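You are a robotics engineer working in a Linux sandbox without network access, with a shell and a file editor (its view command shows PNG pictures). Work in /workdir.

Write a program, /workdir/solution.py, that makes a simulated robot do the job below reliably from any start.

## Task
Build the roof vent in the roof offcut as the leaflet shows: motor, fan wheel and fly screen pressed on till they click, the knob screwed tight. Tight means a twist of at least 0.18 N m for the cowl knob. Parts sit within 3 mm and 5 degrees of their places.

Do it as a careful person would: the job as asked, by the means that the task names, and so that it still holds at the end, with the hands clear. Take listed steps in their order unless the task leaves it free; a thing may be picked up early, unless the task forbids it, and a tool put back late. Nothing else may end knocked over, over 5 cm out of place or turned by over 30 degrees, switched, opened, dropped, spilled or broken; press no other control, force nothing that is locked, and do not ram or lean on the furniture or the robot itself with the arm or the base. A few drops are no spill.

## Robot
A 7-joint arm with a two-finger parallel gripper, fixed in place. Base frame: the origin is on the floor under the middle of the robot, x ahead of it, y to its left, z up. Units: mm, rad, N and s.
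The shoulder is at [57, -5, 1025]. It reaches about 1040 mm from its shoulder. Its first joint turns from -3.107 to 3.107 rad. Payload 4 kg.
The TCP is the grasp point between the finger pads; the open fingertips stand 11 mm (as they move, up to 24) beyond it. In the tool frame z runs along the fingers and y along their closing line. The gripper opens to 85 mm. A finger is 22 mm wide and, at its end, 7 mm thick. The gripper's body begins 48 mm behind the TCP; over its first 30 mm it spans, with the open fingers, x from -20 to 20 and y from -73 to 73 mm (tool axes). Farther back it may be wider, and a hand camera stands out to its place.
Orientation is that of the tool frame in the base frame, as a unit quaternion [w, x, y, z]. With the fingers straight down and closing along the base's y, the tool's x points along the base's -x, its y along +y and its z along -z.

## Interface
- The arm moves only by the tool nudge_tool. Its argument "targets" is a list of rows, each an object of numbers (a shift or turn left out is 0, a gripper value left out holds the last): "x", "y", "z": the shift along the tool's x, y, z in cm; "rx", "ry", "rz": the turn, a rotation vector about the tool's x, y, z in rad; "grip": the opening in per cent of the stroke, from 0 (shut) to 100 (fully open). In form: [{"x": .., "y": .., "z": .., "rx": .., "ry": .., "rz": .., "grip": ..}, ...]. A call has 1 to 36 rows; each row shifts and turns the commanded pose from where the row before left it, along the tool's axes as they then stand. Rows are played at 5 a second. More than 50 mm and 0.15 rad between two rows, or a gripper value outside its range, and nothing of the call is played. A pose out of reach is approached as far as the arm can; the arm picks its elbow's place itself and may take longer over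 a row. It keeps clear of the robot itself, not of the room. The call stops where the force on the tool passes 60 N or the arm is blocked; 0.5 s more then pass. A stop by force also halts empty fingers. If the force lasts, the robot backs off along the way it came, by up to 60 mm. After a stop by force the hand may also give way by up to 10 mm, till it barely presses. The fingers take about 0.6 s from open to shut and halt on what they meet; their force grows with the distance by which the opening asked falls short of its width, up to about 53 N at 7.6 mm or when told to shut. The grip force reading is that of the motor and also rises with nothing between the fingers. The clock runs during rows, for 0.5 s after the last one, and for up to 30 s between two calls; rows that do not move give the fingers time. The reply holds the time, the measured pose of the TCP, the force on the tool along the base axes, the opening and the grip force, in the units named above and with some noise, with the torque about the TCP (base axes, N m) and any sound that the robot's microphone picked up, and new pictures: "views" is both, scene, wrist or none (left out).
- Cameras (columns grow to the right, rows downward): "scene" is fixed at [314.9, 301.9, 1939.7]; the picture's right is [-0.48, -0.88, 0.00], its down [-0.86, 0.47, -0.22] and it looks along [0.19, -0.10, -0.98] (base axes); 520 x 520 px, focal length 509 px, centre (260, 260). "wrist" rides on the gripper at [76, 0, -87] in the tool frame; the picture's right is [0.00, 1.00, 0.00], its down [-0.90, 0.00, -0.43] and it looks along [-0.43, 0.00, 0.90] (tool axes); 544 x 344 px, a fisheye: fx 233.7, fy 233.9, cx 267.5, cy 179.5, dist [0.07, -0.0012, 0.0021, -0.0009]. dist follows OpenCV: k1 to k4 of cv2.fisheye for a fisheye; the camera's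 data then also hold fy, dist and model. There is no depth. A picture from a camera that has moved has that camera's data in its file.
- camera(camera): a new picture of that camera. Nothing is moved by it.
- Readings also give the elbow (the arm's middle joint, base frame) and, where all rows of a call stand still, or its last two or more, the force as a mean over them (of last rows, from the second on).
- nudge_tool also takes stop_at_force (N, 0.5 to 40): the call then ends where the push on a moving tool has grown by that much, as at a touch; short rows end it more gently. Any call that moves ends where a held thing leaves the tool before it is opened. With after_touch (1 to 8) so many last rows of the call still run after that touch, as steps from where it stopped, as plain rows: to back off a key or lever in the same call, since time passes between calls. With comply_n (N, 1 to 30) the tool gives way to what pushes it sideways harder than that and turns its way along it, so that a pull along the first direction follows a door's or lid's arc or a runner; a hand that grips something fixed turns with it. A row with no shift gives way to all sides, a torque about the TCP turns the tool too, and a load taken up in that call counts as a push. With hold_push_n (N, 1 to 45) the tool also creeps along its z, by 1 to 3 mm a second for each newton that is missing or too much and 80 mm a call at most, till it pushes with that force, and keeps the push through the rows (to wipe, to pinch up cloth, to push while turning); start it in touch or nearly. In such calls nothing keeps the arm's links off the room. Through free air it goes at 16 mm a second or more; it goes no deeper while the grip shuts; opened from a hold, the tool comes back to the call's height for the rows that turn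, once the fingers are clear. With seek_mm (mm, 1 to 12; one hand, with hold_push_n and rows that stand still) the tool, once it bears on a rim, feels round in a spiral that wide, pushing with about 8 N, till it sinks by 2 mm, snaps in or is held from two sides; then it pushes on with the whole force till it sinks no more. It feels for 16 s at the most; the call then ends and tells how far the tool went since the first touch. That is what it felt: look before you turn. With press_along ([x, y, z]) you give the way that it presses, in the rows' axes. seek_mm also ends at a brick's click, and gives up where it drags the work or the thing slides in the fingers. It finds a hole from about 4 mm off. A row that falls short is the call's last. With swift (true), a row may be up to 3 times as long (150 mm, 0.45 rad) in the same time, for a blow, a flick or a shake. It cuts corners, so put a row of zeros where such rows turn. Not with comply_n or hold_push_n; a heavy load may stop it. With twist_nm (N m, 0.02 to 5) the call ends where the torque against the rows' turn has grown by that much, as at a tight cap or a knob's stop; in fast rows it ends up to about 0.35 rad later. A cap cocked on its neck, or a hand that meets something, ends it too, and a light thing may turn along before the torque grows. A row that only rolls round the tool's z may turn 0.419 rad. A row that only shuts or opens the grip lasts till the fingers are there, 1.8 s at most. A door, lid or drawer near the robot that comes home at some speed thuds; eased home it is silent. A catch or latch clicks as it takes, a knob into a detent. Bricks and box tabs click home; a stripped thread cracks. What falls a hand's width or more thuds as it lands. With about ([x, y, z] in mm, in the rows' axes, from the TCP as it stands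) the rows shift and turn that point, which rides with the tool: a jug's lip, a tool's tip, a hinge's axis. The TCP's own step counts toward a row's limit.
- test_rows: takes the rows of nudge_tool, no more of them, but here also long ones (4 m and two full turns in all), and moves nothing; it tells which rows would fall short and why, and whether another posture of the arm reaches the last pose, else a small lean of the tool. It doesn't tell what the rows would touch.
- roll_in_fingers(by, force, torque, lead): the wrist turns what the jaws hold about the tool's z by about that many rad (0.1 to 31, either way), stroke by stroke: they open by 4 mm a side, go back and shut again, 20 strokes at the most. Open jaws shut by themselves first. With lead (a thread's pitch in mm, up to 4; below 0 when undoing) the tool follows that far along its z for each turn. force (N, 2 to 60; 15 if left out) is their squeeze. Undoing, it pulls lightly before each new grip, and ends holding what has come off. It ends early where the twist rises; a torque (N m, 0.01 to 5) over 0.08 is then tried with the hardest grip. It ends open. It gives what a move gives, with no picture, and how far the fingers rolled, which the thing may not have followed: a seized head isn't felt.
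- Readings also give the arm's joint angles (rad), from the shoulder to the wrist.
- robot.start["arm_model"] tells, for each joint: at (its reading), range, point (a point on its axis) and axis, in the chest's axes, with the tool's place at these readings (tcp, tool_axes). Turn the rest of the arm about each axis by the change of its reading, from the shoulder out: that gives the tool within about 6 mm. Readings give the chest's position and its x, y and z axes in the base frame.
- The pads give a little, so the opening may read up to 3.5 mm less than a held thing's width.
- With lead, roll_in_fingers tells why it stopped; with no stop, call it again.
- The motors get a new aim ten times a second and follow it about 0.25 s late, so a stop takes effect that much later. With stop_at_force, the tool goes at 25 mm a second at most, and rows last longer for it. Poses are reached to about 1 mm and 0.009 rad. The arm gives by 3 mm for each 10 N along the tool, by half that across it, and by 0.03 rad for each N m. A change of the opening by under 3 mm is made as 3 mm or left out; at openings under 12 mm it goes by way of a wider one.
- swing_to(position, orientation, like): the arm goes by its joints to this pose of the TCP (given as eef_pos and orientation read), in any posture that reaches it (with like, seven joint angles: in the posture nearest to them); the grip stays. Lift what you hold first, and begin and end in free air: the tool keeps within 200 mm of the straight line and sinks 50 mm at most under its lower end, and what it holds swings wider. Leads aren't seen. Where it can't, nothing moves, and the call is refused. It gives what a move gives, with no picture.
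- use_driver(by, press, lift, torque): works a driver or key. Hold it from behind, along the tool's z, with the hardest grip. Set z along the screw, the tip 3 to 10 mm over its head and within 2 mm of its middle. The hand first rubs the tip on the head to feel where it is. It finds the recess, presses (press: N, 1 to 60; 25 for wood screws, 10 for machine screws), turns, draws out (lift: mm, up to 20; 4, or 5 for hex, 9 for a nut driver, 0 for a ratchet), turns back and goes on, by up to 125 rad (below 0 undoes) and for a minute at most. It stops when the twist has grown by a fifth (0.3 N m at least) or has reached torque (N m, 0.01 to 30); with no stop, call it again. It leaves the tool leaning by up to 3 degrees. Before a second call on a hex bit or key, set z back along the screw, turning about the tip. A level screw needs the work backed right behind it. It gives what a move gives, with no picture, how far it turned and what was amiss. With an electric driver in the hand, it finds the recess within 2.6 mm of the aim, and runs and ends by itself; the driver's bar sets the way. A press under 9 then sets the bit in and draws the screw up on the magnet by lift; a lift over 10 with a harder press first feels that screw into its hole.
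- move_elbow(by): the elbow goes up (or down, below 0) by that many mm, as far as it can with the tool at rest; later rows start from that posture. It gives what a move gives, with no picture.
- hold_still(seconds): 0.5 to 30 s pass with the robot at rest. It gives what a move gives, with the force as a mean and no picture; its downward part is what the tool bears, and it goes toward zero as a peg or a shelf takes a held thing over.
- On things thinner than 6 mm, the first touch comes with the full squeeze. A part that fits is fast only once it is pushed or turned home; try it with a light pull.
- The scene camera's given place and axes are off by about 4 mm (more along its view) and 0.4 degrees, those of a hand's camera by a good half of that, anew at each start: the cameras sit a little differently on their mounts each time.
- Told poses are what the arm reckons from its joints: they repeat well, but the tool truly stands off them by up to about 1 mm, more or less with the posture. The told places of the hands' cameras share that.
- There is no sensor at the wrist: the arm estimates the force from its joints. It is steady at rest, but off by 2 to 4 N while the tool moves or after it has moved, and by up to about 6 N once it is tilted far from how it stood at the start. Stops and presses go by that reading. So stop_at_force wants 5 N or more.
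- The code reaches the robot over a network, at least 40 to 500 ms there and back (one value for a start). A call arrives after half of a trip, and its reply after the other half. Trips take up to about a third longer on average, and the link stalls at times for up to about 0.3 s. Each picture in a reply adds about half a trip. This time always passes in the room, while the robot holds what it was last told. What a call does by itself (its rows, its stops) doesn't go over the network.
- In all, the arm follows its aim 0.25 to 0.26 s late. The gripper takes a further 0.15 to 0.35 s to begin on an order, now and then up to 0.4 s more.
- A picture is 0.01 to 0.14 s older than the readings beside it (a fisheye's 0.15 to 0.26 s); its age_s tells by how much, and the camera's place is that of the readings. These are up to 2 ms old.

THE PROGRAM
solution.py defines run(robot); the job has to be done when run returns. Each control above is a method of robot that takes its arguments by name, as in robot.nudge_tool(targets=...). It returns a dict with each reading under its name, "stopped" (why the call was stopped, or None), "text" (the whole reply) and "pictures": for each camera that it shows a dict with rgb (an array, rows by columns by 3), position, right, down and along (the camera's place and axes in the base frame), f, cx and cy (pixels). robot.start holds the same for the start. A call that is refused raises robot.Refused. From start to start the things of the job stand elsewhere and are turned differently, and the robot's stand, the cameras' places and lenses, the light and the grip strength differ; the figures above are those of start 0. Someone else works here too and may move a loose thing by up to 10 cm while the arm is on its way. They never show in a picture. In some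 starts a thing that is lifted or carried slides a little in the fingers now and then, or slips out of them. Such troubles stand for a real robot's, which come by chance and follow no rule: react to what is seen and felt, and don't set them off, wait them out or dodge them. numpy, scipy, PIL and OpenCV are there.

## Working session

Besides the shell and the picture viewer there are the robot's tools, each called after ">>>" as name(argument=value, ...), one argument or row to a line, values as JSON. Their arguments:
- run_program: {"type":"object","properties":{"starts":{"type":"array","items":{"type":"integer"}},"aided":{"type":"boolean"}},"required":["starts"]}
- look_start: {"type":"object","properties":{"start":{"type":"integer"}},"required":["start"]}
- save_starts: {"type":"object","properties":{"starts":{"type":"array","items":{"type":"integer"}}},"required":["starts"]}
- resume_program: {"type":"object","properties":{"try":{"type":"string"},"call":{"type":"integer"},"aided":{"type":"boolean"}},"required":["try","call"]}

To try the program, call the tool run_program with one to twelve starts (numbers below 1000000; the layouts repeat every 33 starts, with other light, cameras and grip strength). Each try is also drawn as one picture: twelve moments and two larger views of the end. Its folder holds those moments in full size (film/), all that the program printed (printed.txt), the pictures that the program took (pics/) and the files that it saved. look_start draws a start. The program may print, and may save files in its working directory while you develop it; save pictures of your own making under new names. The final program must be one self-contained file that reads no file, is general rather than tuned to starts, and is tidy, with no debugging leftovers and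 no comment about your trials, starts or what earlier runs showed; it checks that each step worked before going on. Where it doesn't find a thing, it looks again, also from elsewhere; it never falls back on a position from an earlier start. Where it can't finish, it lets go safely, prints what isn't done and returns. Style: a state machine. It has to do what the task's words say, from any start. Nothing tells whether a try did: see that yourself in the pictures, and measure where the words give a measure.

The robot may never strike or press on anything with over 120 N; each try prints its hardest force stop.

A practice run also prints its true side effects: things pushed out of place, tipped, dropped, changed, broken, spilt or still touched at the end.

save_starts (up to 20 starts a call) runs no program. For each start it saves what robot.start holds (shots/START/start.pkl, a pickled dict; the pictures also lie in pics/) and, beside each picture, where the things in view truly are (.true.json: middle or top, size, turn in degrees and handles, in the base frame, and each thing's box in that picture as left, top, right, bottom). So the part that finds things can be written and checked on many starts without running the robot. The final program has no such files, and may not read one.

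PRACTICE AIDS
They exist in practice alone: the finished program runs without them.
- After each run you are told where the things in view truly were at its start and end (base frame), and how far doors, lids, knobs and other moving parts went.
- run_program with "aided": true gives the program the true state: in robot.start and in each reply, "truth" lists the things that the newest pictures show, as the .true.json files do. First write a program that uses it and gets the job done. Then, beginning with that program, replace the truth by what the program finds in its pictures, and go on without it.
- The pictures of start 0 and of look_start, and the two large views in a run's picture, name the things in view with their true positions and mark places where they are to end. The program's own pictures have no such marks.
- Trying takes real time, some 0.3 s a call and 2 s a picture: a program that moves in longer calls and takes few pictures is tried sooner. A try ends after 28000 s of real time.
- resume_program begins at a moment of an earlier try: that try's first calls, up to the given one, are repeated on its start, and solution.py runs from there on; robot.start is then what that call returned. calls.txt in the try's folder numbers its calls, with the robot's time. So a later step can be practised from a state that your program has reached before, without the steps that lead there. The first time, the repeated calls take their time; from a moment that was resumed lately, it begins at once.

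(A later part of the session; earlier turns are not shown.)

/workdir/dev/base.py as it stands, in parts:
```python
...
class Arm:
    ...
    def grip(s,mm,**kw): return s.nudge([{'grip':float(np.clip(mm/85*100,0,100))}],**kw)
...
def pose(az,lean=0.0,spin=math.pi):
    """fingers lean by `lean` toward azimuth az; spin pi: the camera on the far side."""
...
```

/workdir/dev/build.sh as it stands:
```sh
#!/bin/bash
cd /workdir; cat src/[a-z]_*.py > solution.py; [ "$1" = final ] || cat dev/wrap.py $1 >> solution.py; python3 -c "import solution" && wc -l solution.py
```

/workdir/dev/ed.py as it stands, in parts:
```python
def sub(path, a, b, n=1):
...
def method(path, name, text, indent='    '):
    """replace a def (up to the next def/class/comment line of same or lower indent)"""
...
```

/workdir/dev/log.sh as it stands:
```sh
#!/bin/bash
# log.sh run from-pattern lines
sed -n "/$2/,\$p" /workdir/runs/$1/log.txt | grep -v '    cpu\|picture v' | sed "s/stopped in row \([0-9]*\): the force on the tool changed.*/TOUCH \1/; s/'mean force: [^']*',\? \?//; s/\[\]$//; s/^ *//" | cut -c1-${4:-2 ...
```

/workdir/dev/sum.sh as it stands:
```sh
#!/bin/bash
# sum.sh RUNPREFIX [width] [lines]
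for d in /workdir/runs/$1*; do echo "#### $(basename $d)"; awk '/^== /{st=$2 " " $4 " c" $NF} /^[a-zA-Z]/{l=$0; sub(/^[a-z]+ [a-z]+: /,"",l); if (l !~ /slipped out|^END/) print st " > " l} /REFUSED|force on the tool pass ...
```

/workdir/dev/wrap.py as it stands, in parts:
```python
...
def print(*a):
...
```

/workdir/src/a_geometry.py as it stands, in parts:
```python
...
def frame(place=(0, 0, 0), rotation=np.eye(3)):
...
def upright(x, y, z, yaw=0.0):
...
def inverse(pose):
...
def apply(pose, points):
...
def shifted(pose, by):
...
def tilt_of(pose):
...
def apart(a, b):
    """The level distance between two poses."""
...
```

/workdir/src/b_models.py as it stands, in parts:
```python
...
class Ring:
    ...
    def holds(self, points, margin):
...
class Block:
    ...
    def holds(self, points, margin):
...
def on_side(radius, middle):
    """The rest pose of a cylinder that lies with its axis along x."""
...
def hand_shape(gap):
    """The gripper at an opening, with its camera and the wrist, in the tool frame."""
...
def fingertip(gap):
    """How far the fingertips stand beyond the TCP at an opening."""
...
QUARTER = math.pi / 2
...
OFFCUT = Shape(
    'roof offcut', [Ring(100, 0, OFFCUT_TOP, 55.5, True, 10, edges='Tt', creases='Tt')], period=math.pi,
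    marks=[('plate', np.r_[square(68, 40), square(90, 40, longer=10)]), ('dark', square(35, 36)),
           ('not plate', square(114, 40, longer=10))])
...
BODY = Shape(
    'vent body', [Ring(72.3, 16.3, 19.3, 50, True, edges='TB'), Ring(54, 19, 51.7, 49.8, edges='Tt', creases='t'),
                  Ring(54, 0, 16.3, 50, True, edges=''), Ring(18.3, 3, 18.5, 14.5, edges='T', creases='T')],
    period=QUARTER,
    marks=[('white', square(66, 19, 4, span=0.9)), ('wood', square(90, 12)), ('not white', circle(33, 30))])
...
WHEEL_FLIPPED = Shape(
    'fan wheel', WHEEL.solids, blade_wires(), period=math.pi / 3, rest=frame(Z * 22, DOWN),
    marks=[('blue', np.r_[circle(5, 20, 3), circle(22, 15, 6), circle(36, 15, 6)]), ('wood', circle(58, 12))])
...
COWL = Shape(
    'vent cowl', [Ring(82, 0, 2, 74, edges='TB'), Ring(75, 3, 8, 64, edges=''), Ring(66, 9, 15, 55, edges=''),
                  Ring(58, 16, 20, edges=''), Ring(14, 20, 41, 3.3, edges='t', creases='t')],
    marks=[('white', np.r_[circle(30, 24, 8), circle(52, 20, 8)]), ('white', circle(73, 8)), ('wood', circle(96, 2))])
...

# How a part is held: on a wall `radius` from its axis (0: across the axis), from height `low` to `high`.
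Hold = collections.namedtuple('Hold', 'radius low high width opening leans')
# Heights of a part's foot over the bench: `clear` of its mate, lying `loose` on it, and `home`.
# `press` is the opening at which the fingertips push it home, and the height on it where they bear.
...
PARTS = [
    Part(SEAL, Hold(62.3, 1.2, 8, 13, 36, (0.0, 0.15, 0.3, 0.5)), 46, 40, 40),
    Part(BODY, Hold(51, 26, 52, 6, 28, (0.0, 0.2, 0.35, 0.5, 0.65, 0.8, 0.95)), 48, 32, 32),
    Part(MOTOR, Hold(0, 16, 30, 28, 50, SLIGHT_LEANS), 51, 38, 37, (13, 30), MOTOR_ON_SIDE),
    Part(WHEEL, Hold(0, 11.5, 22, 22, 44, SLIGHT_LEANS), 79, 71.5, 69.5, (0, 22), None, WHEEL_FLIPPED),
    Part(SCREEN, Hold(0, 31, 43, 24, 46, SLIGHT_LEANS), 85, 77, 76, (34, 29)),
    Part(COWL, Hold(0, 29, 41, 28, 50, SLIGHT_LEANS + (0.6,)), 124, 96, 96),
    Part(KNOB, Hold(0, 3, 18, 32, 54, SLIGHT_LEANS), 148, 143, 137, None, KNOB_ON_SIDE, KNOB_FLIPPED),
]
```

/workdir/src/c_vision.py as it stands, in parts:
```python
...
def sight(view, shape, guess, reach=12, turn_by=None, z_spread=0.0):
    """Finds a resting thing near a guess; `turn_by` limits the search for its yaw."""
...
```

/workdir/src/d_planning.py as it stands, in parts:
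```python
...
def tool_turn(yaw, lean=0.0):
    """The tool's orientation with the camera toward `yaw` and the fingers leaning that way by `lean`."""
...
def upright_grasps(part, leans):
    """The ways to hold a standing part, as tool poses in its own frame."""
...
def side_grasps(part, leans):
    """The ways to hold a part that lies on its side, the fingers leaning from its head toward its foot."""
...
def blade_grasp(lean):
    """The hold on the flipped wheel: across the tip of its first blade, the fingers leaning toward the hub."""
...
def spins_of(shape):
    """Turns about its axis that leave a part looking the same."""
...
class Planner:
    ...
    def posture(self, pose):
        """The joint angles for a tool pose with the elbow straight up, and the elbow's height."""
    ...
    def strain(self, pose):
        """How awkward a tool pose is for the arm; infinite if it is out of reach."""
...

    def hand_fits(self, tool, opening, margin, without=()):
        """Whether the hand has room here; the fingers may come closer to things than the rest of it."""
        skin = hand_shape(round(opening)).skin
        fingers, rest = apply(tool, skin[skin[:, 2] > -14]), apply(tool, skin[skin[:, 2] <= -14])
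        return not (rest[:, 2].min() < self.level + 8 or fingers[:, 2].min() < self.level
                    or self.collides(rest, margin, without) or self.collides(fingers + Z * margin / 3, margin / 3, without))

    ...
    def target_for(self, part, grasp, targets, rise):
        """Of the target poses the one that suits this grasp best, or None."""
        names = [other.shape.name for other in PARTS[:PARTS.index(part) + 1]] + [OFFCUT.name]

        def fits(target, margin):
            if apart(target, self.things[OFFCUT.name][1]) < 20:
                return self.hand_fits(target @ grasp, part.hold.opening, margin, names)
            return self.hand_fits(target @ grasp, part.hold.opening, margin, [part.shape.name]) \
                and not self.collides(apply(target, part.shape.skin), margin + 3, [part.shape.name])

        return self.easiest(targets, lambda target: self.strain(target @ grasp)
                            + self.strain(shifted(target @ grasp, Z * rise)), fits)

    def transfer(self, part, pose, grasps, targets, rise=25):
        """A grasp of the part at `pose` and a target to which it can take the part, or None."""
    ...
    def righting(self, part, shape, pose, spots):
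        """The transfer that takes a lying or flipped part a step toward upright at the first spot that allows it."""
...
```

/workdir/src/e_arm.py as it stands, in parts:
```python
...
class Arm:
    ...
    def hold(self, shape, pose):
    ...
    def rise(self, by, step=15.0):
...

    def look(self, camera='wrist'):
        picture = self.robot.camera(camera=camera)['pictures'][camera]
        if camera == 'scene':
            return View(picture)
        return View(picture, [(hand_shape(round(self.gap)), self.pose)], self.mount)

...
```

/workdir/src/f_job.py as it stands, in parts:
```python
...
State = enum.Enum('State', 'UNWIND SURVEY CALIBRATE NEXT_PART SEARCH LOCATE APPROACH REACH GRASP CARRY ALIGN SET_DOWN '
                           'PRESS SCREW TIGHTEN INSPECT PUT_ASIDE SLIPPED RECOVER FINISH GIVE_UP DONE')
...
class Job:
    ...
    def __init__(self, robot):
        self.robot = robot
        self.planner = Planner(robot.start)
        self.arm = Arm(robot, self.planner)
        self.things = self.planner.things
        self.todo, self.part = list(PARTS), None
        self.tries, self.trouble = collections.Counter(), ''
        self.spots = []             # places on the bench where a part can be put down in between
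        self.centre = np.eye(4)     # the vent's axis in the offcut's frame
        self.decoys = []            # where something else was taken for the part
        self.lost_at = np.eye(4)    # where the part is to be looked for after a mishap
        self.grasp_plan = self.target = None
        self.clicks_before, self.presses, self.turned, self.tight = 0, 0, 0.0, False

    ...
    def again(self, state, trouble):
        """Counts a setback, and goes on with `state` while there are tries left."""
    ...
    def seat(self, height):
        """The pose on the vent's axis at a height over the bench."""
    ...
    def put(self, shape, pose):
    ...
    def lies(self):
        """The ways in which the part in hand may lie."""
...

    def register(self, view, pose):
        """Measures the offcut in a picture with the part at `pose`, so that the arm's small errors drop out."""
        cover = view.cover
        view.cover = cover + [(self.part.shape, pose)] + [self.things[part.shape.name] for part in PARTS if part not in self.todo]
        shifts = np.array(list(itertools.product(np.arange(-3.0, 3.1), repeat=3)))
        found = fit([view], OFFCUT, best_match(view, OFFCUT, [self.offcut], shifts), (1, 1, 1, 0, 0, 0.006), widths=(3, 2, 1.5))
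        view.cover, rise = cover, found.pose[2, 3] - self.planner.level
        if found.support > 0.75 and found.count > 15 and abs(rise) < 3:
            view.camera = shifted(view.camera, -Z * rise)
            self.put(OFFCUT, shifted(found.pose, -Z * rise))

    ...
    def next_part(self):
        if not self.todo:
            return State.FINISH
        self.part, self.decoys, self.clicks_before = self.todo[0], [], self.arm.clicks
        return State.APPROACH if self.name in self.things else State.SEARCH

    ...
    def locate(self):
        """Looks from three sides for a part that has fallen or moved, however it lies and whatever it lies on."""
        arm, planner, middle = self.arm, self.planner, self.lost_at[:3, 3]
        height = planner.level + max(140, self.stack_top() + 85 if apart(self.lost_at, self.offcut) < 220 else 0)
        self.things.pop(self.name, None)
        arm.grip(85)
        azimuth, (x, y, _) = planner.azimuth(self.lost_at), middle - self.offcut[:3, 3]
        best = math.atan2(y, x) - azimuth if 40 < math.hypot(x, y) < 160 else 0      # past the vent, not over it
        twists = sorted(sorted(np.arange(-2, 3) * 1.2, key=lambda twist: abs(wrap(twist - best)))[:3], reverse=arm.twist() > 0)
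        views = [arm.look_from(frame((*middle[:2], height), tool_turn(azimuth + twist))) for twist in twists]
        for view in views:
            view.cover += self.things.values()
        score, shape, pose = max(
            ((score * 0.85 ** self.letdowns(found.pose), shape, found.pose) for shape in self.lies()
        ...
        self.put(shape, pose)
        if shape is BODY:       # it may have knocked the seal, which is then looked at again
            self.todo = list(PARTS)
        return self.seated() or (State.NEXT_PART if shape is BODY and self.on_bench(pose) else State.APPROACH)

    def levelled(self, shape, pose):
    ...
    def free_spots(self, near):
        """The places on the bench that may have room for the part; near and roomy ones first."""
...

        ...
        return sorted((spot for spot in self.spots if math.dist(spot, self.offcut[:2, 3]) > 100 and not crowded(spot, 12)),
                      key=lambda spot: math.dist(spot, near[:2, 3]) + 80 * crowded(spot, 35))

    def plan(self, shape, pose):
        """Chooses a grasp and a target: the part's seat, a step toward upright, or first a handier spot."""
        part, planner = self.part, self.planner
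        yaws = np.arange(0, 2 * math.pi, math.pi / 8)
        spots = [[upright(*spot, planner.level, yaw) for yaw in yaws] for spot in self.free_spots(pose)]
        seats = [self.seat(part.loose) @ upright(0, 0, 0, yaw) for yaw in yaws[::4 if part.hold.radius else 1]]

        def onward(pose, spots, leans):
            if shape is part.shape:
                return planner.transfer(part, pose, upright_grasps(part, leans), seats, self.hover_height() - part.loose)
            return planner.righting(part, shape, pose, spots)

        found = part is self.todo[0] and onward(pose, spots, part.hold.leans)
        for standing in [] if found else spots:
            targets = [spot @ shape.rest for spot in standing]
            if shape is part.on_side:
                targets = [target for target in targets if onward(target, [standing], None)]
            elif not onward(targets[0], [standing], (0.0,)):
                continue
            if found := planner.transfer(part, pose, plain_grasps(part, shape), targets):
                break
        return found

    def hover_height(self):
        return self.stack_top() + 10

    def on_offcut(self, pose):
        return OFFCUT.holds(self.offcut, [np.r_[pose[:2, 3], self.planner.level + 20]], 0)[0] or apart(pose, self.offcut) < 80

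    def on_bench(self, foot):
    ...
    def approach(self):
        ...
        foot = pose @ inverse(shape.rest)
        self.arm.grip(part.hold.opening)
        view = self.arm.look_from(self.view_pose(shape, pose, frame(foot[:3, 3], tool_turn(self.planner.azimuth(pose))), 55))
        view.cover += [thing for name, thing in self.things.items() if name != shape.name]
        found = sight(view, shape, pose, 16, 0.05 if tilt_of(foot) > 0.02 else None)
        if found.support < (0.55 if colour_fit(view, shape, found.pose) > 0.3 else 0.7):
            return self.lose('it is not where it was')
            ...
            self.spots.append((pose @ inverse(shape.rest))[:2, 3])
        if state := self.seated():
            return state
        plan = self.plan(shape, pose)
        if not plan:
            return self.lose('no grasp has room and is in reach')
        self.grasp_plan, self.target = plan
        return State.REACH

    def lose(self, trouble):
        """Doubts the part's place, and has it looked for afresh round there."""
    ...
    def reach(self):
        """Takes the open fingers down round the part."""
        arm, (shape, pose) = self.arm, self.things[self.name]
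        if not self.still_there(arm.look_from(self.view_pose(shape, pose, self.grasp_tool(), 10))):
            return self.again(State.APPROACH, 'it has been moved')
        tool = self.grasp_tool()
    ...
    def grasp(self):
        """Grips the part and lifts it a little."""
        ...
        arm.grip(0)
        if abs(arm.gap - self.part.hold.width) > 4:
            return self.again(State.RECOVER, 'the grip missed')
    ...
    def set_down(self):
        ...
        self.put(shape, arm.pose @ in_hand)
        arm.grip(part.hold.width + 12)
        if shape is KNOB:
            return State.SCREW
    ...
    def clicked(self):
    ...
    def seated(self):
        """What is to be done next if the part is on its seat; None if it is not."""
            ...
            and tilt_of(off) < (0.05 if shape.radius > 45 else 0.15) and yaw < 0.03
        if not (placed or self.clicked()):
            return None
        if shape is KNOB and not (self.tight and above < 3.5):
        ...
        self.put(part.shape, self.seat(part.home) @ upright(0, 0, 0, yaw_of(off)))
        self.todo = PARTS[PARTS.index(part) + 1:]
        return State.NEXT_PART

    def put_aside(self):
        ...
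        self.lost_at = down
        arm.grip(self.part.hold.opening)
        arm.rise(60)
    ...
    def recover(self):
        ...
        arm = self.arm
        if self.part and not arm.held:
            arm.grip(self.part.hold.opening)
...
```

View /tmp/a.png

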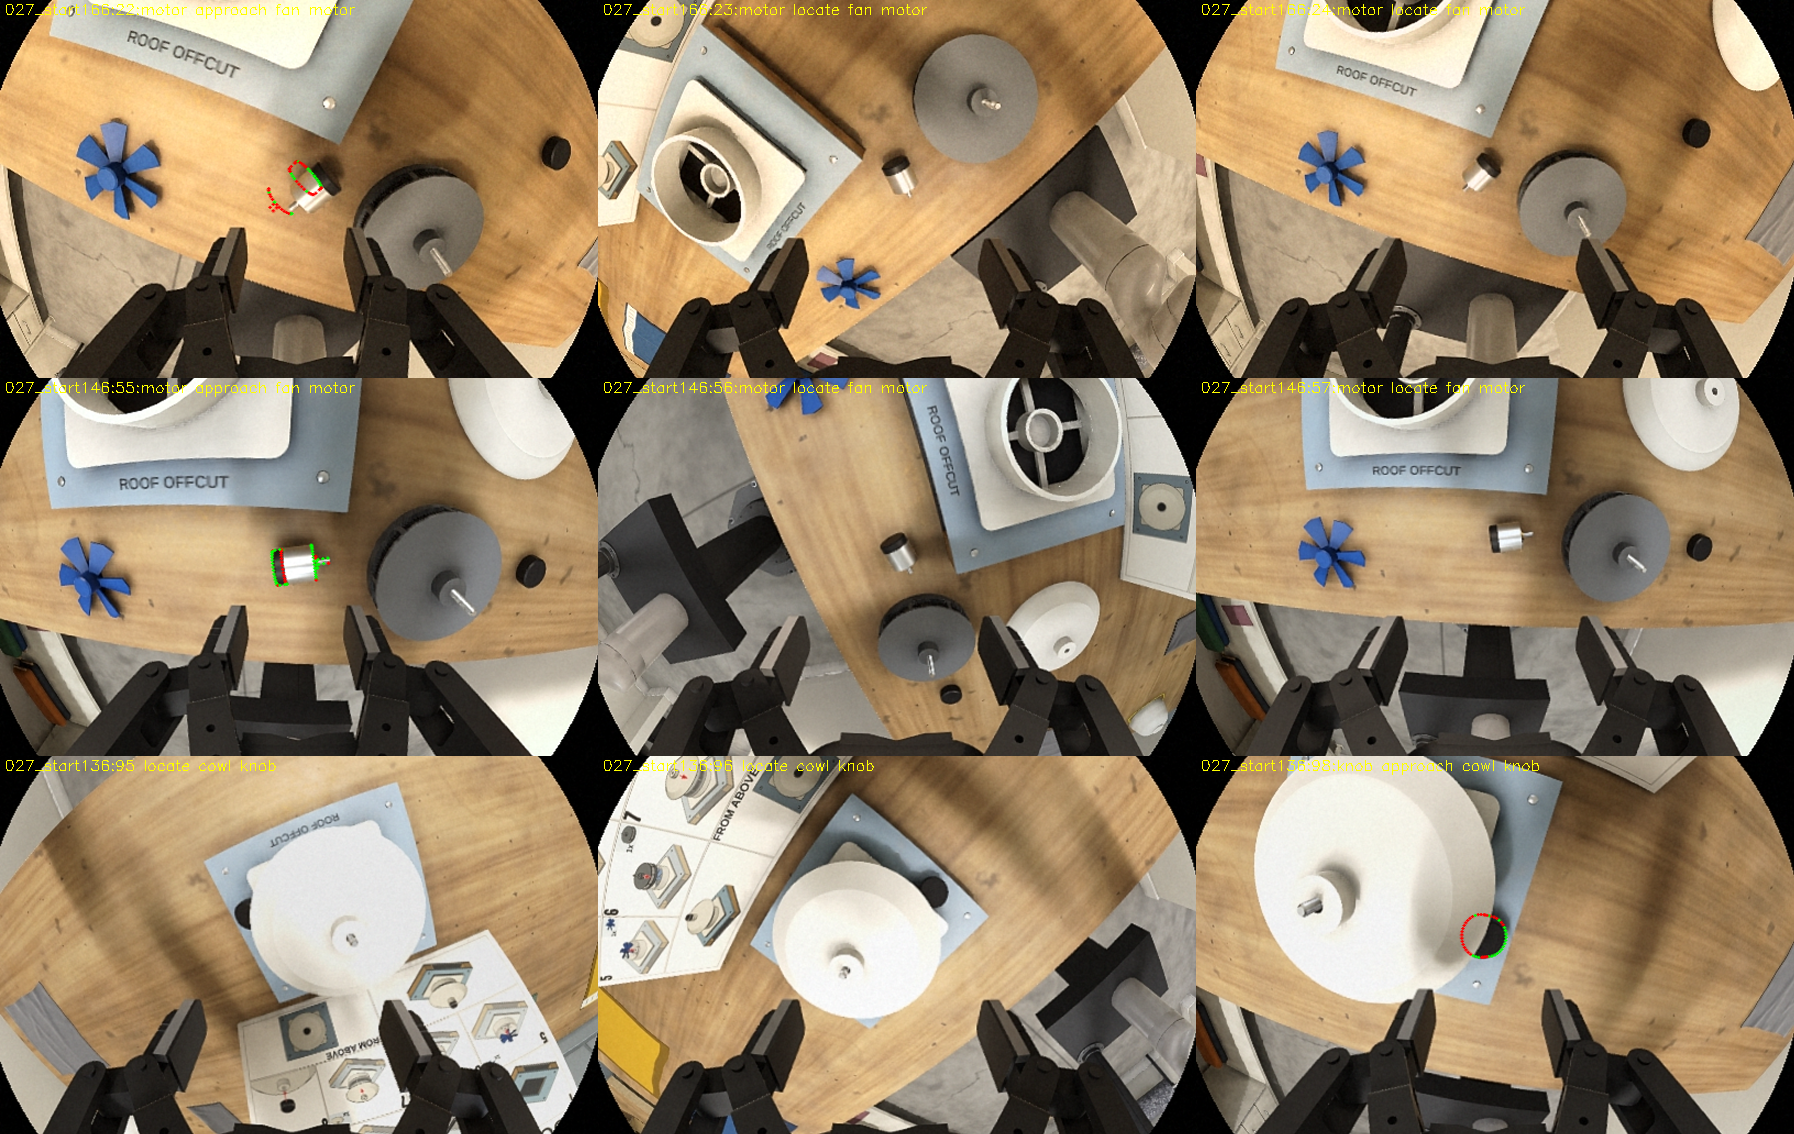

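```bash
cd /workdir; cat > /tmp/e.py <<'E'
exec(open('/workdir/dev/ed.py').read())
sub(M,"""# How a part is held: on a wall `radius` from its axis (0: across the axis), from height `low` to `high`.
Hold = collections.namedtuple('Hold', 'radius low high width opening leans')""","""# How a part is held: on a wall `radius` from its axis (0: across the axis), from height `low` to `high`.
# The fingers come at it opened by `slack` more than its `width` there.
Hold = collections.namedtuple('Hold', 'radius low high width slack leans')""")
for a,b in (("8, 13, 36,","8, 13, 20,"),("52, 6, 28,","52, 6, 22,"),("30, 28, 50,","30, 28, 13,"),("22, 22, 44,","22, 22, 16,"),("43, 24, 46,","43, 24, 20,"),("41, 28, 50,","41, 28, 20,"),("18, 32, 54,","18, 32, 13,")): sub(M,a,b)
method(P,'plain_grasps','''
def end_grasps(part):
    """The ways to hold a part that lies on its side by its two ends."""
    length, rest = np.ptp(part.shape.skin[:, 2]), part.on_side.rest
    middle = apply(rest, Z * length / 2)
    rotations = [tool_turn(yaw, lean) for yaw in (QUARTER, -QUARTER) for lean in (0.0, 0.3, -0.3)]
    return [inverse(rest) @ frame(middle - rotation[:, 2] * (fingertip(length) - 7), rotation) for rotation in rotations]


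def plain_grasps(part, shape):
    """The ways to hold a part so as to move it as it lies: firm ones, then shallow ones for tight places."""
    if shape is part.on_side:
        firm = side_grasps(part, (0.0, 0.25, -0.25, 0.5, -0.5))
    elif shape is WHEEL_FLIPPED:
        firm = [spin @ blade_grasp(lean) for spin in spins_of(shape) for lean in (0.0, 0.3, 0.6)]
    else:
        firm = [inverse(shape.rest) @ grasp for grasp in upright_grasps(part, np.arange(0, 1, 0.16))]
    shallow = [grasp @ frame(-Z * min(5, 0.4 * (part.hold.high - part.hold.low))) for grasp in firm]
    return firm, shallow + (end_grasps(part) if shape is part.on_side else [])


def width_of(part, grasp):
    """The opening at which the pads meet the part."""
    return np.ptp(part.shape.skin[:, 2]) if abs(grasp[2, 1]) > 0.9 else part.hold.width
''','')
sub(P,'''    def hand_fits(self, tool, opening, margin, without=()):
        """Whether the hand has room here; the fingers may come closer to things than the rest of it."""
        skin = hand_shape(round(opening)).skin
''','''    def hand_fits(self, part, pose, grasp, margin, without=()):
        """Whether the open hand has room round a part; the fingers may come closer to things than the rest of it."""
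        tool, without = pose @ grasp, [part.shape.name, *without]
        skin = hand_shape(round(width_of(part, grasp) + part.hold.slack)).skin
''')
sub(P,"""        names = [other.shape.name for other in PARTS[:PARTS.index(part) + 1]] + [OFFCUT.name]
""","""        below = [other.shape.name for other in PARTS[:PARTS.index(part)]] + [OFFCUT.name]
""")
sub(P,"self.hand_fits(target @ grasp, part.hold.opening, margin, names)","self.hand_fits(part, target, grasp, margin, below)")
sub(P,"self.hand_fits(target @ grasp, part.hold.opening, margin, [part.shape.name])","self.hand_fits(part, target, grasp, margin)")
sub(P,"""            return self.hand_fits(pose @ grasp, part.hold.opening, margin, [part.shape.name]) \\
                and self.target_for""","""            return self.hand_fits(part, pose, grasp, margin) and self.target_for""")
sub(A,"""    def look(self, camera='wrist'):""","""    def release(self):
        self.grip(max(self.gap, 10) + 13)

    def look(self, camera='wrist'):""")
method(J,'plan','''
    def plan(self, shape, pose):
        """Chooses a grasp and a target: the part's seat, a step toward upright, or first a handier spot."""
        part, planner = self.part, self.planner
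        yaws = np.arange(0, 2 * math.pi, math.pi / 8)
        spots = [[upright(*spot, planner.level, yaw) for yaw in yaws] for spot in self.free_spots(pose)]
        seats = [self.seat(part.loose) @ upright(0, 0, 0, yaw) for yaw in yaws[::4 if part.hold.radius else 1]]

        def onward(pose, spots, leans=(0.0,)):
            if shape is part.shape:
                return planner.transfer(part, pose, upright_grasps(part, leans), seats, self.hover_height() - part.loose)
            return planner.righting(part, shape, pose, spots)

        def handy(standing):
            targets = [spot @ shape.rest for spot in standing]
            if shape is part.on_side:
                return [target for target in targets if onward(target, [standing])]
            return targets if onward(targets[0], [standing]) else []

        def plans():
            if part is self.todo[0]:
                yield onward(pose, spots, part.hold.leans)
            for grasps in plain_grasps(part, shape):
                grasps = [grasp for grasp in grasps if planner.hand_fits(part, pose, grasp, 5)]
                for standing in spots if grasps else ():
                    yield planner.transfer(part, pose, grasps, handy(standing))

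        return next(filter(None, plans()), None)
''')
sub(J,"""        self.arm.grip(part.hold.opening)
        view = self.arm.look_from""","""        self.arm.grip(55)
        view = self.arm.look_from""")
sub(J,"""        view.cover += [thing for name, thing in self.things.items() if name != shape.name]
        found = sight(view, shape, pose, 16, 0.05 if tilt_of(foot) > 0.02 else None)
""","""        self.measure_neighbours(view, pose)
        found = self.look_for(view, self.name, 16, 0.05 if tilt_of(foot) > 0.02 else None)
""")
sub(J,"""        view.cover += [thing for name, thing in self.things.items() if name != shape.name]
        found = sight(view, shape, pose, 4, 0.05)
""","""        found = self.look_for(view, self.name, 4, 0.05)
""")
sub(J,"""    def register(self, view, pose):""",'''    def look_for(self, view, name, reach, turn_by):
        """Sights a thing near its known place in a picture of the hand camera."""
        view.cover[1:] = [thing for other, thing in self.things.items() if other != name]
        return sight(view, *self.things[name], reach, turn_by)

    def measure_neighbours(self, view, pose):
        """Measures the loose parts round a place more exactly than the survey could."""
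        for name in [part.shape.name for part in self.todo[1:] if part is not self.part]:
            if name in self.things and apart(self.things[name][1], pose) < 220:
                found = self.look_for(view, name, 20, 0.2)
                if found.support > 0.75 and found.count > 30:
                    self.put(self.things[name][0], found.pose)

    def register(self, view, pose):''')
sub(J,"""        arm, (shape, pose) = self.arm, self.things[self.name]
        if not self.still_there""","""        arm, (shape, pose) = self.arm, self.things[self.name]
        arm.grip(width_of(self.part, self.grasp_plan) + self.part.hold.slack)
        if not self.still_there""")
sub(J,"abs(arm.gap - self.part.hold.width) > 4","abs(arm.gap - width_of(self.part, self.grasp_plan)) > 4")
sub(J,"""        arm.grip(part.hold.opening)
        arm.rise(40)""","""        arm.release()
        arm.rise(40)""")
sub(J,"        arm.grip(part.hold.width + 12)\n","        arm.release()\n")
sub(J,"arm.grip(self.part.hold.opening)","arm.release()",9)
sub(J,"if self.part and not arm.held:","if not arm.held:")
E
python3 /tmp/e.py; grep -n "opening" src/f_job.py; dev/build.sh;  python3 dev/replan.py 027_start166:73:approach 027_start166:83:approach 027_start146:180:approach 027_start136:358:approach 027_start136:368:approach 025_start125:408:approach; cat dev/t9.py
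```

```text
498:        arm, (opening, height) = self.arm, self.part.press
501:        above = frame(bearing + Z * (fingertip(opening) + clear), tool_turn(twist_and_tilt(arm.pose)[0]))
504:        tool = frame(bearing - rotation[:, 2] * fingertip(opening) - lower_edge, rotation)
505:        arm.grip(opening)
515:    def take_knob(self, twist, opening):
522:        arm.grip(opening)
1835 solution.py
027_start166:73:approach fan motor [382. 143. 864.] spots 28 23 0.2s
    [361. 151. 878.] lean 0.50
    [456. 434. 878.] lean 0.50
    target [456. 456. 864.] -90 tilt 1.57 in offcut [-59. 207.]
027_start166:83:approach fan motor [388. 128. 864.] spots 29 23 0.2s
    [369. 136. 879.] lean 0.00
    [452. 445. 879.] lean 0.00
    target [467. 431. 864.] 135 tilt 1.57 in offcut [-49. 181.]
027_start146:180:approach fan motor [564.  33. 864.] spots 32 23 0.2s
    [566.  21. 877.] lean 0.25
    [558.  30. 877.] lean 0.25
    target [562.  19. 864.] 112 tilt 1.57 in offcut [-153.  -80.]
027_start136:358:approach cowl knob [635. 160. 895.] spots 35 25 0.1s
027_start136:368:approach cowl knob [637. 160. 894.] spots 35 25 2.1s
025_start125:408:approach cowl knob [269. 165. 869.] spots 37 32 3.6s
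    [269. 165. 876.] lean 0.00
    [406. 148. 876.] lean 0.00
    target [406. 148. 869.] 0 tilt 3.14 in offcut [-174. -182.]
"""set-down statistics: last align error relative to the offcut, seeks"""
import re,sys,glob,numpy as np,collections
R=collections.defaultdict(list)
for f in sorted(glob.glob(f'/workdir/runs/{sys.argv[1]}*/log.txt')):
    blocks=re.split(r'\n(?=== )',open(f).read())
    for a,b in zip(blocks,blocks[1:]):
        if b.startswith('== set_down'):
            name=' '.join(b.split()[2:4])
            zs=re.findall(r"stop_at_force.*? p\[([^]]*)\]",b)
            R[name].append(f.split('start')[1][:-8]+('S' if 'seek_mm' in b else '')+('2' if len(zs)>1 else '')+':'+str(a.count('picture v')))
for k,v in R.items(): print(k,' '.join(v))
```

```bash
cd /workdir; sed -i 's/+ 80 \* crowded(spot, 35)/+ 150 * crowded(spot, 35)/' src/f_job.py; dev/build.sh; cat > /tmp/t.py <<'E'
import sys; sys.argv=['x','027_start136:368:approach']
exec(open('/workdir/dev/replan.py').read())
pl=j.planner; part=j.part
print(shape is S.KNOB, shape is S.KNOB_FLIPPED, shape is S.KNOB_ON_SIDE, (S.inverse(j.offcut)@pose).round(2))
import collections
for tier in S.plain_grasps(part,shape):
    C=collections.Counter()
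    for g in tier:
        tool=pose@g; skin=S.hand_shape(45).skin; f,r=S.apply(tool,skin[skin[:,2]>-14]),S.apply(tool,skin[skin[:,2]<=-14])
        why=tuple(n[-5:]+t for n,(sh,p) in pl.things.items() if n!=j.name for t,pts,m in (('F',f+S.Z*5/3,5/3),('R',r,5)) if sh.holds(p,pts,m).any())
        C[why+(('strain',) if pl.strain(tool)==math.inf else ())]+=1
        if not why: print('free lean',round(math.pi-S.tilt_of(tool),2),pl.strain(tool),pl.posture(tool)[0].round(1))
    print(C.most_common(8))
E
python3 /tmp/t.py
```

```text
1835 solution.py
027_start136:368:approach cowl knob [637. 160. 894.] spots 35 25 2.3s
True False False [[  1.    -0.02   0.06 -28.31]
 [ -0.01   0.85   0.52 -91.04]
 [ -0.06  -0.52   0.85  44.21]
 [  0.     0.     0.     1.  ]]
[(('ffcutF', ' cowlR', ' sealF', ' bodyF', ' bodyR', 'motorR', 'wheelR', 'creenR'), 24), (('ffcutF', ' cowlR', ' sealF', ' bodyF', ' bodyR', 'motorR', 'wheelR', 'creenR', 'strain'), 19), (('ffcutF', ' cowlR', ' sealF', ' bodyF', ' bodyR', 'wheelR', 'creenR', 'strain'), 18), (('ffcutF', ' cowlR', ' sealF', ' bodyF', ' bodyR', 'wheelR', 'creenR'), 16), ((' cowlR', ' bodyR', 'wheelR', 'creenR'), 6), (('ffcutF', 'ffcutR', ' cowlR', ' sealF', ' sealR', ' bodyF', ' bodyR', 'wheelR', 'creenR'), 5), ((' cowlR', ' bodyF', 'creenR'), 5), (('ffcutF', ' cowlR', ' sealF', ' bodyF', ' bodyR', 'creenR'), 4)]
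free lean 0.49 0.19049859689241078 [ 0.2  0.5  0.   1.7 -0.5  0.6  1.4]
[(('ffcutF', ' cowlR', ' sealF', ' bodyF', ' bodyR', 'motorR', 'wheelR', 'creenR'), 22), (('ffcutF', ' cowlR', ' sealF', ' bodyF', ' bodyR', 'motorR', 'wheelR', 'creenR', 'strain'), 20), (('ffcutF', ' cowlR', ' sealF', ' bodyF', ' bodyR', 'wheelR', 'creenR'), 12), (('ffcutF', ' cowlR', ' sealF', ' bodyF', ' bodyR', 'wheelR', 'creenR', 'strain'), 11), ((' cowlR',), 8), ((' cowlR', ' sealF', ' bodyF', ' bodyR', 'wheelR', 'creenR', 'strain'), 8), ((' cowlR', ' sealF', ' bodyF', ' bodyR', 'wheelR', 'creenR'), 6), ((' cowlR', ' bodyR', 'wheelR', 'creenR'), 5)]
```

```bash
cd /workdir; cat >> /tmp/t.py <<'E'
gs=[g for g in S.plain_grasps(part,shape)[1] if pl.hand_fits(part,pose,g,5)]; print(len(gs))
g=gs[0]; print(g.round(2), pl.strain(pose@g), pl.strain(S.shifted(pose@g,S.Z*25)))
sp=j.free_spots(pose)[0]; T=[S.upright(*sp,pl.level,y) for y in np.arange(0,6.2,.4)]
print([round(pl.strain(t@g),1) for t in T],[pl.hand_fits(part,t,g,5) for t in T])
E
python3 /tmp/t.py | tail -7
```

```text
[(('ffcutF', ' cowlR', ' sealF', ' bodyF', ' bodyR', 'motorR', 'wheelR', 'creenR'), 22), (('ffcutF', ' cowlR', ' sealF', ' bodyF', ' bodyR', 'motorR', 'wheelR', 'creenR', 'strain'), 20), (('ffcutF', ' cowlR', ' sealF', ' bodyF', ' bodyR', 'wheelR', 'creenR'), 12), (('ffcutF', ' cowlR', ' sealF', ' bodyF', ' bodyR', 'wheelR', 'creenR', 'strain'), 11), ((' cowlR',), 8), ((' cowlR', ' sealF', ' bodyF', ' bodyR', 'wheelR', 'creenR', 'strain'), 8), ((' cowlR', ' sealF', ' bodyF', ' bodyR', 'wheelR', 'creenR'), 6), ((' cowlR', ' bodyR', 'wheelR', 'creenR'), 5)]
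1
[[  0.29   0.87   0.41  -6.09]
 [  0.5   -0.5    0.71 -10.54]
 [  0.82   0.    -0.57  28.03]
 [  0.     0.     0.     1.  ]] 0.19049859689241078 0.19049859689241078
[inf, np.float64(0.5), np.float64(0.8), np.float64(1.2), inf, inf, inf, inf, np.float64(1.2), np.float64(0.8), np.float64(0.5), inf, inf, inf, inf, inf] [True, True, True, True, True, True, True, False, False, False, True, True, True, True, True, True]
```

```bash
cd /workdir; cat > /tmp/e.py <<'E'
exec(open('/workdir/dev/ed.py').read())
sub(J,"""        def onward(pose, spots, leans=(0.0,)):
            if shape is part.shape:
                return planner.transfer(part, pose, upright_grasps(part, leans), seats, self.hover_height() - part.loose)
""","""        def onward(pose, spots):
            if shape is part.shape:
                grasps = upright_grasps(part, part.hold.leans)
                return planner.transfer(part, pose, grasps, seats, self.hover_height() - part.loose)
""")
sub(J,"""            if part is self.todo[0]:
                yield onward(pose, spots, part.hold.leans)
""","""            if part not in self.aside:
                yield onward(pose, spots)
""")
sub(J,"""                    yield planner.transfer(part, pose, grasps, handy(standing))
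""","""                    if part not in self.aside or apart(standing[0], pose) > 60:
                        yield planner.transfer(part, pose, grasps, handy(standing))
""")
sub(J,"""        self.todo, self.part = list(PARTS), None
""","""        self.todo, self.part = list(PARTS), None
        self.aside = []             # parts that first have to be moved out of the way
""")
sub(J,"self.part, self.decoys, self.clicks_before = self.todo[0], [], self.arm.clicks","self.part, self.decoys, self.clicks_before = (self.aside or self.todo)[0], [], self.arm.clicks")
sub(J,"""        if shape is BODY:       # it may have knocked the seal, which is then looked at again
            self.todo = list(PARTS)
        return self.seated() or (State.NEXT_PART if shape is BODY and self.on_bench(pose) else State.APPROACH)
""","""        if state := self.seated():
            return state
        if shape is BODY and PARTS[0] not in self.todo:     # it may have knocked the seal, which is then looked at again
            self.todo, self.aside = list(PARTS), [] if self.on_bench(pose) else [self.part]
            return State.NEXT_PART
        return State.APPROACH
""")
sub(J,"""        plan = self.plan(shape, pose)
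        if not plan:
            return self.lose('no grasp has room and is in reach')
        self.grasp_plan, self.target = plan
        return State.REACH
""","""        cowl, knob = PARTS[-2:]
        if self.todo == [knob] and apart(pose, self.offcut) < 108 and pose[2, 3] < self.planner.level + cowl.home:
            self.todo, self.aside = [cowl, knob], [cowl, knob]
            return self.again(State.NEXT_PART, 'it lies under the cowl, which has to come off again')
        if plan := self.plan(shape, pose):
            self.grasp_plan, self.target = plan
            return State.REACH
        self.aside = self.aside or self.neighbours(pose, 70)[:1]
        if self.aside and part not in self.aside:
            return self.again(State.NEXT_PART, 'another part is in the way')
        return self.lose('no grasp has room and is in reach')
""")
method(J,'measure_neighbours','''
    def neighbours(self, pose, within):
        """The other loose parts whose edge is that near to a place, the nearest first."""
        def gap(part):
            shape, place = self.things[part.shape.name]
            return apart(place, pose) - shape.skin[:, 0].max()

        loose = [part for part in self.todo if part is not self.part and part.shape.name in self.things]
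        return sorted((part for part in loose if gap(part) < within), key=gap)

    def measure_neighbours(self, view, pose):
        """Measures the loose parts round a place more exactly than the survey could."""
        for name in [part.shape.name for part in self.neighbours(pose, 160)]:
            found = self.look_for(view, name, 20, 0.2)
            if found.support > 0.75 and found.count > 30:
                self.put(self.things[name][0], found.pose)
''')
sub(J,"""        arm.release()
        arm.rise(40)
        for shape in self.lies():
""","""        arm.release()
        arm.rise(40)
        self.aside = [other for other in self.aside if other is not part]
        for shape in self.lies():
""")
sub(J,"""        if not (placed or self.clicked()):
""","""        if not (placed or self.clicked()) or (part in self.aside and part.shape is COWL):
""")
sub(J,"""        self.todo = PARTS[PARTS.index(part) + 1:]
""","""        self.todo, self.aside = PARTS[PARTS.index(part) + 1:], []
""")
E
python3 /tmp/e.py; dev/build.sh;  python3 dev/replan.py 027_start166:73:approach 027_start146:180:approach 027_start136:368:approach; for s in 137 139 140 142; do dev/sum.sh 027_start$s 150 60 | grep "knob\|####"; done; dev/log.sh 027_start141 'press fan wheel' 24 260
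```

```text
1856 solution.py
027_start166:73:approach fan motor [382. 143. 864.] spots 28 23 0.2s
    [361. 151. 878.] lean 0.50
    [456. 434. 878.] lean 0.50
    target [456. 456. 864.] -90 tilt 1.57 in offcut [-59. 207.]
027_start146:180:approach fan motor [564.  33. 864.] spots 32 23 0.2s
    [566.  21. 877.] lean 0.25
    [558.  30. 877.] lean 0.25
    target [562.  19. 864.] 112 tilt 1.57 in offcut [-153.  -80.]
027_start136:368:approach cowl knob [637. 160. 894.] spots 35 25 0.2s
    [633. 165. 924.] lean 0.49
    [516.  34. 878.] lean 0.96
    target [518.  46. 850.] 23 tilt 0.0 in offcut [-148. -204.]
#### 027_start137
carry knob c489 > INJECT cowl knob at row 6 of 19
locate knob c493 > FOUND v137 APPROACH c[541.1 -3.7 859.5] yaw 0 tilt 180 | true [541, -4, 859] yaw -4 tilt 180 err [0.1 0.3 0.5]
reach knob c503 > it has been moved
approach knob c505 > it is not where it was
locate knob c508 > FOUND v143 APPROACH c[562.1 59.6 859.5] yaw 0 tilt 180 | true [562, 59, 859] yaw -6 tilt 180 err [0.1 0.6 0.5]
finish knob c774 > The vent is built.
#### 027_start139
carry knob c316 > INJECT cowl knob at row 14 of 20
locate knob c320 > FOUND v086 APPROACH c[558.3 55.6 899.1] yaw 0 tilt 0 | true [558, 56, 899] yaw 95 tilt 180 err [ 0.3 -0.4 0.1]
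finish knob c545 > The vent is built.
#### 027_start140
carry knob c278 > INJECT cowl knob at row 5 of 14
locate knob c282 > FOUND v071 APPROACH c[539.4 -24.4 859.2] yaw 0 tilt 180 | true [540, -24, 859] yaw 31 tilt 180 err [-0.6 -0.4 0.2]
finish knob c544 > The vent is built.
#### 027_start142
carry knob c581 > INJECT cowl knob at row 18 of 20
locate knob c585 > it was not seen for certain
locate knob c585 > FOUND v161 SEARCH nothing | true ([510, -113, 859], 180)
search knob c592 > FOUND v163 LOCATE c[ 503.1 -111.7 866.2] yaw 152.2 tilt 90 | true [510, -113, 859] yaw 13 tilt 180 err [-6.9 1.3 7.2]
locate knob c596 > FOUND v166 APPROACH c[ 509.6 -112.2 859.3] yaw 0 tilt 0 | true [510, -113, 859] yaw 13 tilt 180 err [-0.4 0.8 0.3]
finish knob c752 > The vent is built.
== press fan wheel t639 call 363
[364] t641 nudge 1 g0  p[663.8, 150.1, 1000.5] F[-0.6, -1.0, 0.5] gap 0.0 q[0.2, 0.8, -0.2, 0.7, 0.2, 1.6, -0.1]  
[365] t643 nudge 7  p[664.2, 149.1, 974.1] F[-2.4, -0.7, 1.5] gap 0.0 q[0.2, 0.8, -0.2, 0.8, 0.2, 1.5, -0.1]  
[366] t646 nudge 8 {'stop_at_force': 6.0} p[664.3, 150.1, 965.8] F[-1.5, -1.9, 2.5] gap 0.0 q[0.2, 0.8, -0.2, 0.8, 0.2, 1.5, -0.1] TOUCH 8
[367] t646 nudge 1  p[664.3, 150.2, 965.7] F[-1.8, -2.2, 5.5] gap 0.0 q[0.2, 0.8, -0.2, 0.8, 0.2, 1.5, -0.1]  
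[368] t647 nudge 1  p[664.5, 150.3, 965.7] F[-2.4, -2.3, 9.6] gap 0.0 q[0.2, 0.8, -0.2, 0.8, 0.2, 1.5, -0.1]  
[369] t648 nudge 1  p[664.5, 150.3, 965.6] F[-1.8, -2.2, 12.9] gap 0.0 q[0.2, 0.8, -0.2, 0.9, 0.2, 1.5, -0.1]  
[370] t649 nudge 1  p[664.6, 150.2, 965.6] F[-2.5, -1.7, 16.6] gap 0.0 q[0.2, 0.8, -0.2, 0.9, 0.2, 1.5, -0.1]  
[371] t649 nudge 1  p[664.5, 150.2, 965.5] F[-1.8, -2.2, 20.2] gap 0.0 q[0.2, 0.8, -0.2, 0.9, 0.2, 1.4, -0.1]  
[372] t650 nudge 1  p[664.6, 150.2, 965.5] F[-2.4, -1.6, 24.0] gap 0.0 q[0.2, 0.8, -0.2, 0.9, 0.2, 1.4, -0.1]  
[373] t651 nudge 1  p[664.5, 150.2, 965.4] F[-1.3, -2.4, 27.6] gap 0.0 q[0.2, 0.8, -0.2, 0.9, 0.2, 1.4, -0.1]  
[374] t652 nudge 1  p[664.4, 150.1, 965.3] F[-2.5, -1.8, 31.8] gap 0.0 q[0.2, 0.8, -0.2, 0.9, 0.2, 1.4, -0.1]  
[375] t652 nudge 1  p[664.2, 150.1, 964.8] F[-3.6, -2.8, 34.3] gap 0.0 q[0.2, 0.8, -0.2, 0.9, 0.2, 1.4, -0.1]  
[376] t653 nudge 1  p[664.4, 150.1, 964.9] F[-4.1, -2.5, 3.5] gap 0.0 q[0.2, 0.8, -0.2, 0.9, 0.2, 1.4, -0.1] stopped in row 1: the force on the tool passed its limit at 60 N (the readings are from after the stop); the commanded pose is now the measured one ['h
[377] t655 nudge 4  p[664.7, 149.9, 975.6] F[-1.6, -1.2, 0.0] gap 0.0 q[0.2, 0.8, -0.2, 0.9, 0.2, 1.4, -0.1]  ['stops so far: 1, the hardest at 60 N']
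== inspect fan wheel t655 call 377
[378] t656 nudge 1 g60  p[664.6, 150.4, 975.6] F[-1.5, -1.2, -0.7] gap 60.3 q[0.2, 0.8, -0.2, 0.9, 0.2, 1.4, -0.1]  ['stops so far: 1, the hardest at 60 N']
[379] t658 nudge 6  p[663.7, 149.4, 1000.6] F[-1.8, -0.6, -0.5] gap 60.3 q[0.2, 0.8, -0.2, 0.7, 0.2, 1.6, -0.1]  ['stops so far: 1, the hardest at 60 N']
fit roof offcut sup 1.00/47 c[664.5 149.6 870. ] yaw -0.0 tilt 0.0 | true [665.0, 150.0, 870.0] yaw -90.0 tilt 0 err [-0.5 -0.4 -0. ]
fit fan wheel sup 0.96/96 c[664.1 149.  930.3] yaw 2.3 tilt 0.0 | true [665.0, 149.0, 930.0] yaw -177.0 tilt 0 err [-0.9 -0.   0.3]
fit fan wheel sup 0.99/96 c[664.7 149.1 931.6] yaw 2.4 tilt 0.2 | true [665.0, 149.0, 930.0] yaw -177.0 tilt 0 err [-0.3  0.1  1.6]
== next_part fan wheel t658 call 380
== approach fly screen t658 call 380
[381] t659 nudge 1 g46  p[663.7, 149.4, 1000.5] F[-1.7, -0.8, -0.5] gap 46.5 q[0.2, 0.8, -0.2, 0.7, 0.2, 1.6, -0.1]  ['stops so far: 1, the hardest at 60 N']
```

```bash
cd /workdir; for s in 137 140; do awk '/== locate cowl knob/{p=1} p && (/^== (approach|screw|tighten|inspect)/ || /plan p/)' runs/027_start$s/log.txt | sed 's/ q\[.*//; s/cowl knob //; s/^ *//' | tr '\n' ';' | cut -c1-2600; echo; echo; done
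```

```text
== approach t902 call 500;plan pick [550. -18. 875.] lean 0.79 span 638;plan put [553. -15. 883.] lean 0.78 span 673;== approach t930 call 505;== approach t950 call 515;plan pick [555.  45. 875.] lean 0.79 span 417;plan put [553. -15. 883.] lean 0.78 span 673;== approach t1003 call 535;plan pick [556.  -7. 884.] lean 0.60 span 642;plan put [541. -14. 872.] lean 0.97 span 458;== approach t1036 call 554;plan pick [537.  -8. 875.] lean 0.79 span 341;plan put [559.  -9. 883.] lean 0.78 span 677;== approach t1068 call 573;plan pick [549. -11. 884.] lean 0.60 span 636;plan put [534. -18. 872.] lean 0.97 span 455;== approach t1100 call 592;plan pick [552. -15. 875.] lean 0.79 span 657;plan put [553. -13. 883.] lean 0.78 span 673;== approach t1136 call 611;plan pick [548. -16. 884.] lean 0.60 span 638;plan put [534. -18. 872.] lean 0.97 span 455;== approach t1172 call 631;plan pick [550. -15. 875.] lean 0.79 span 656;plan put [552. -13. 883.] lean 0.78 span 671;== approach t1206 call 649;plan pick [548. -11. 884.] lean 0.60 span 635;plan put [534. -18. 872.] lean 0.97 span 454;== approach t1240 call 668;plan pick [551. -15. 875.] lean 0.79 span 657;plan put [553. -14. 883.] lean 0.78 span 673;== approach t1276 call 687;plan pick [532.   6. 884.] lean 0.60 span 383;plan put [535. -20. 872.] lean 0.97 span 456;== approach t1309 call 706;plan pick [540. -13. 876.] lean 0.00 span 506;plan put [ 615.  199. 1019.] lean 0.00 span 663;== screw t1336 call 725;== screw t1348 call 730;== screw t1365 call 736;== screw t1379 call 741;== screw t1394 call 746;== screw t1408 call 751;== screw t1424 call 756;== screw t1439 call 761;== tighten t1451 call 766;== inspect t1458 call 771;


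== approach t525 call 289;plan pick [548. -38. 875.] lean 0.79 span 644;plan put [465.   0. 882.] lean 0.78 span 585;== approach t578 call 307;plan pick [462. -12. 882.] lean 0.78 span 588;plan put [444.  14. 876.] lean 0.79 span 377;== approach t614 call 327;plan pick [453.  16. 875.] lean 0.79 span 487;plan put [462. -12. 882.] lean 0.78 span 586;== approach t647 call 346;plan pick [460. -16. 882.] lean 0.78 span 584;plan put [444.  14. 876.] lean 0.79 span 377;== approach t680 call 365;plan pick [445.  14. 875.] lean 0.79 span 378;plan put [463. -12. 882.] lean 0.78 span 586;== approach t711 call 383;plan pick [462. -14. 882.] lean 0.78 span 585;plan put [444.  14. 876.] lean 0.79 span 377;== approach t743 call 401;plan pick [453.  16. 875.] lean 0.79 span 487;plan put [462. -11. 882.] lean 0.78 span 585;== approach t775 call 419;plan pick [462. -16. 882.] lean 0.78 span 585;plan put [444.  14. 876.] lean 0.79 span 377;== approach t808 call 438;plan pick [452.  14. 875.] lean 0.79 span 485;plan put [461. -13. 882.] lean 0.78 span 585;== approach t842 call 456;plan pick [435.   2. 882.] lean 0.78 span 290;plan put [446.   7. 876.] lean 0.79 span 453;== approach t880 call 475;plan pick [444.  -9. 876.] lean 0.00 span 416;plan put [ 665.  149. 1019.] lean 0.00 span 693;== screw t911 call 495;== screw t926 call 500;== screw t942 call 505;== screw t959 call 510;== screw t974 call 514;== screw t990 call 519;== screw t1008 call 525;== screw t1025 call 530;== tighten t1039 call 536;== inspect t1046 call 541;
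```

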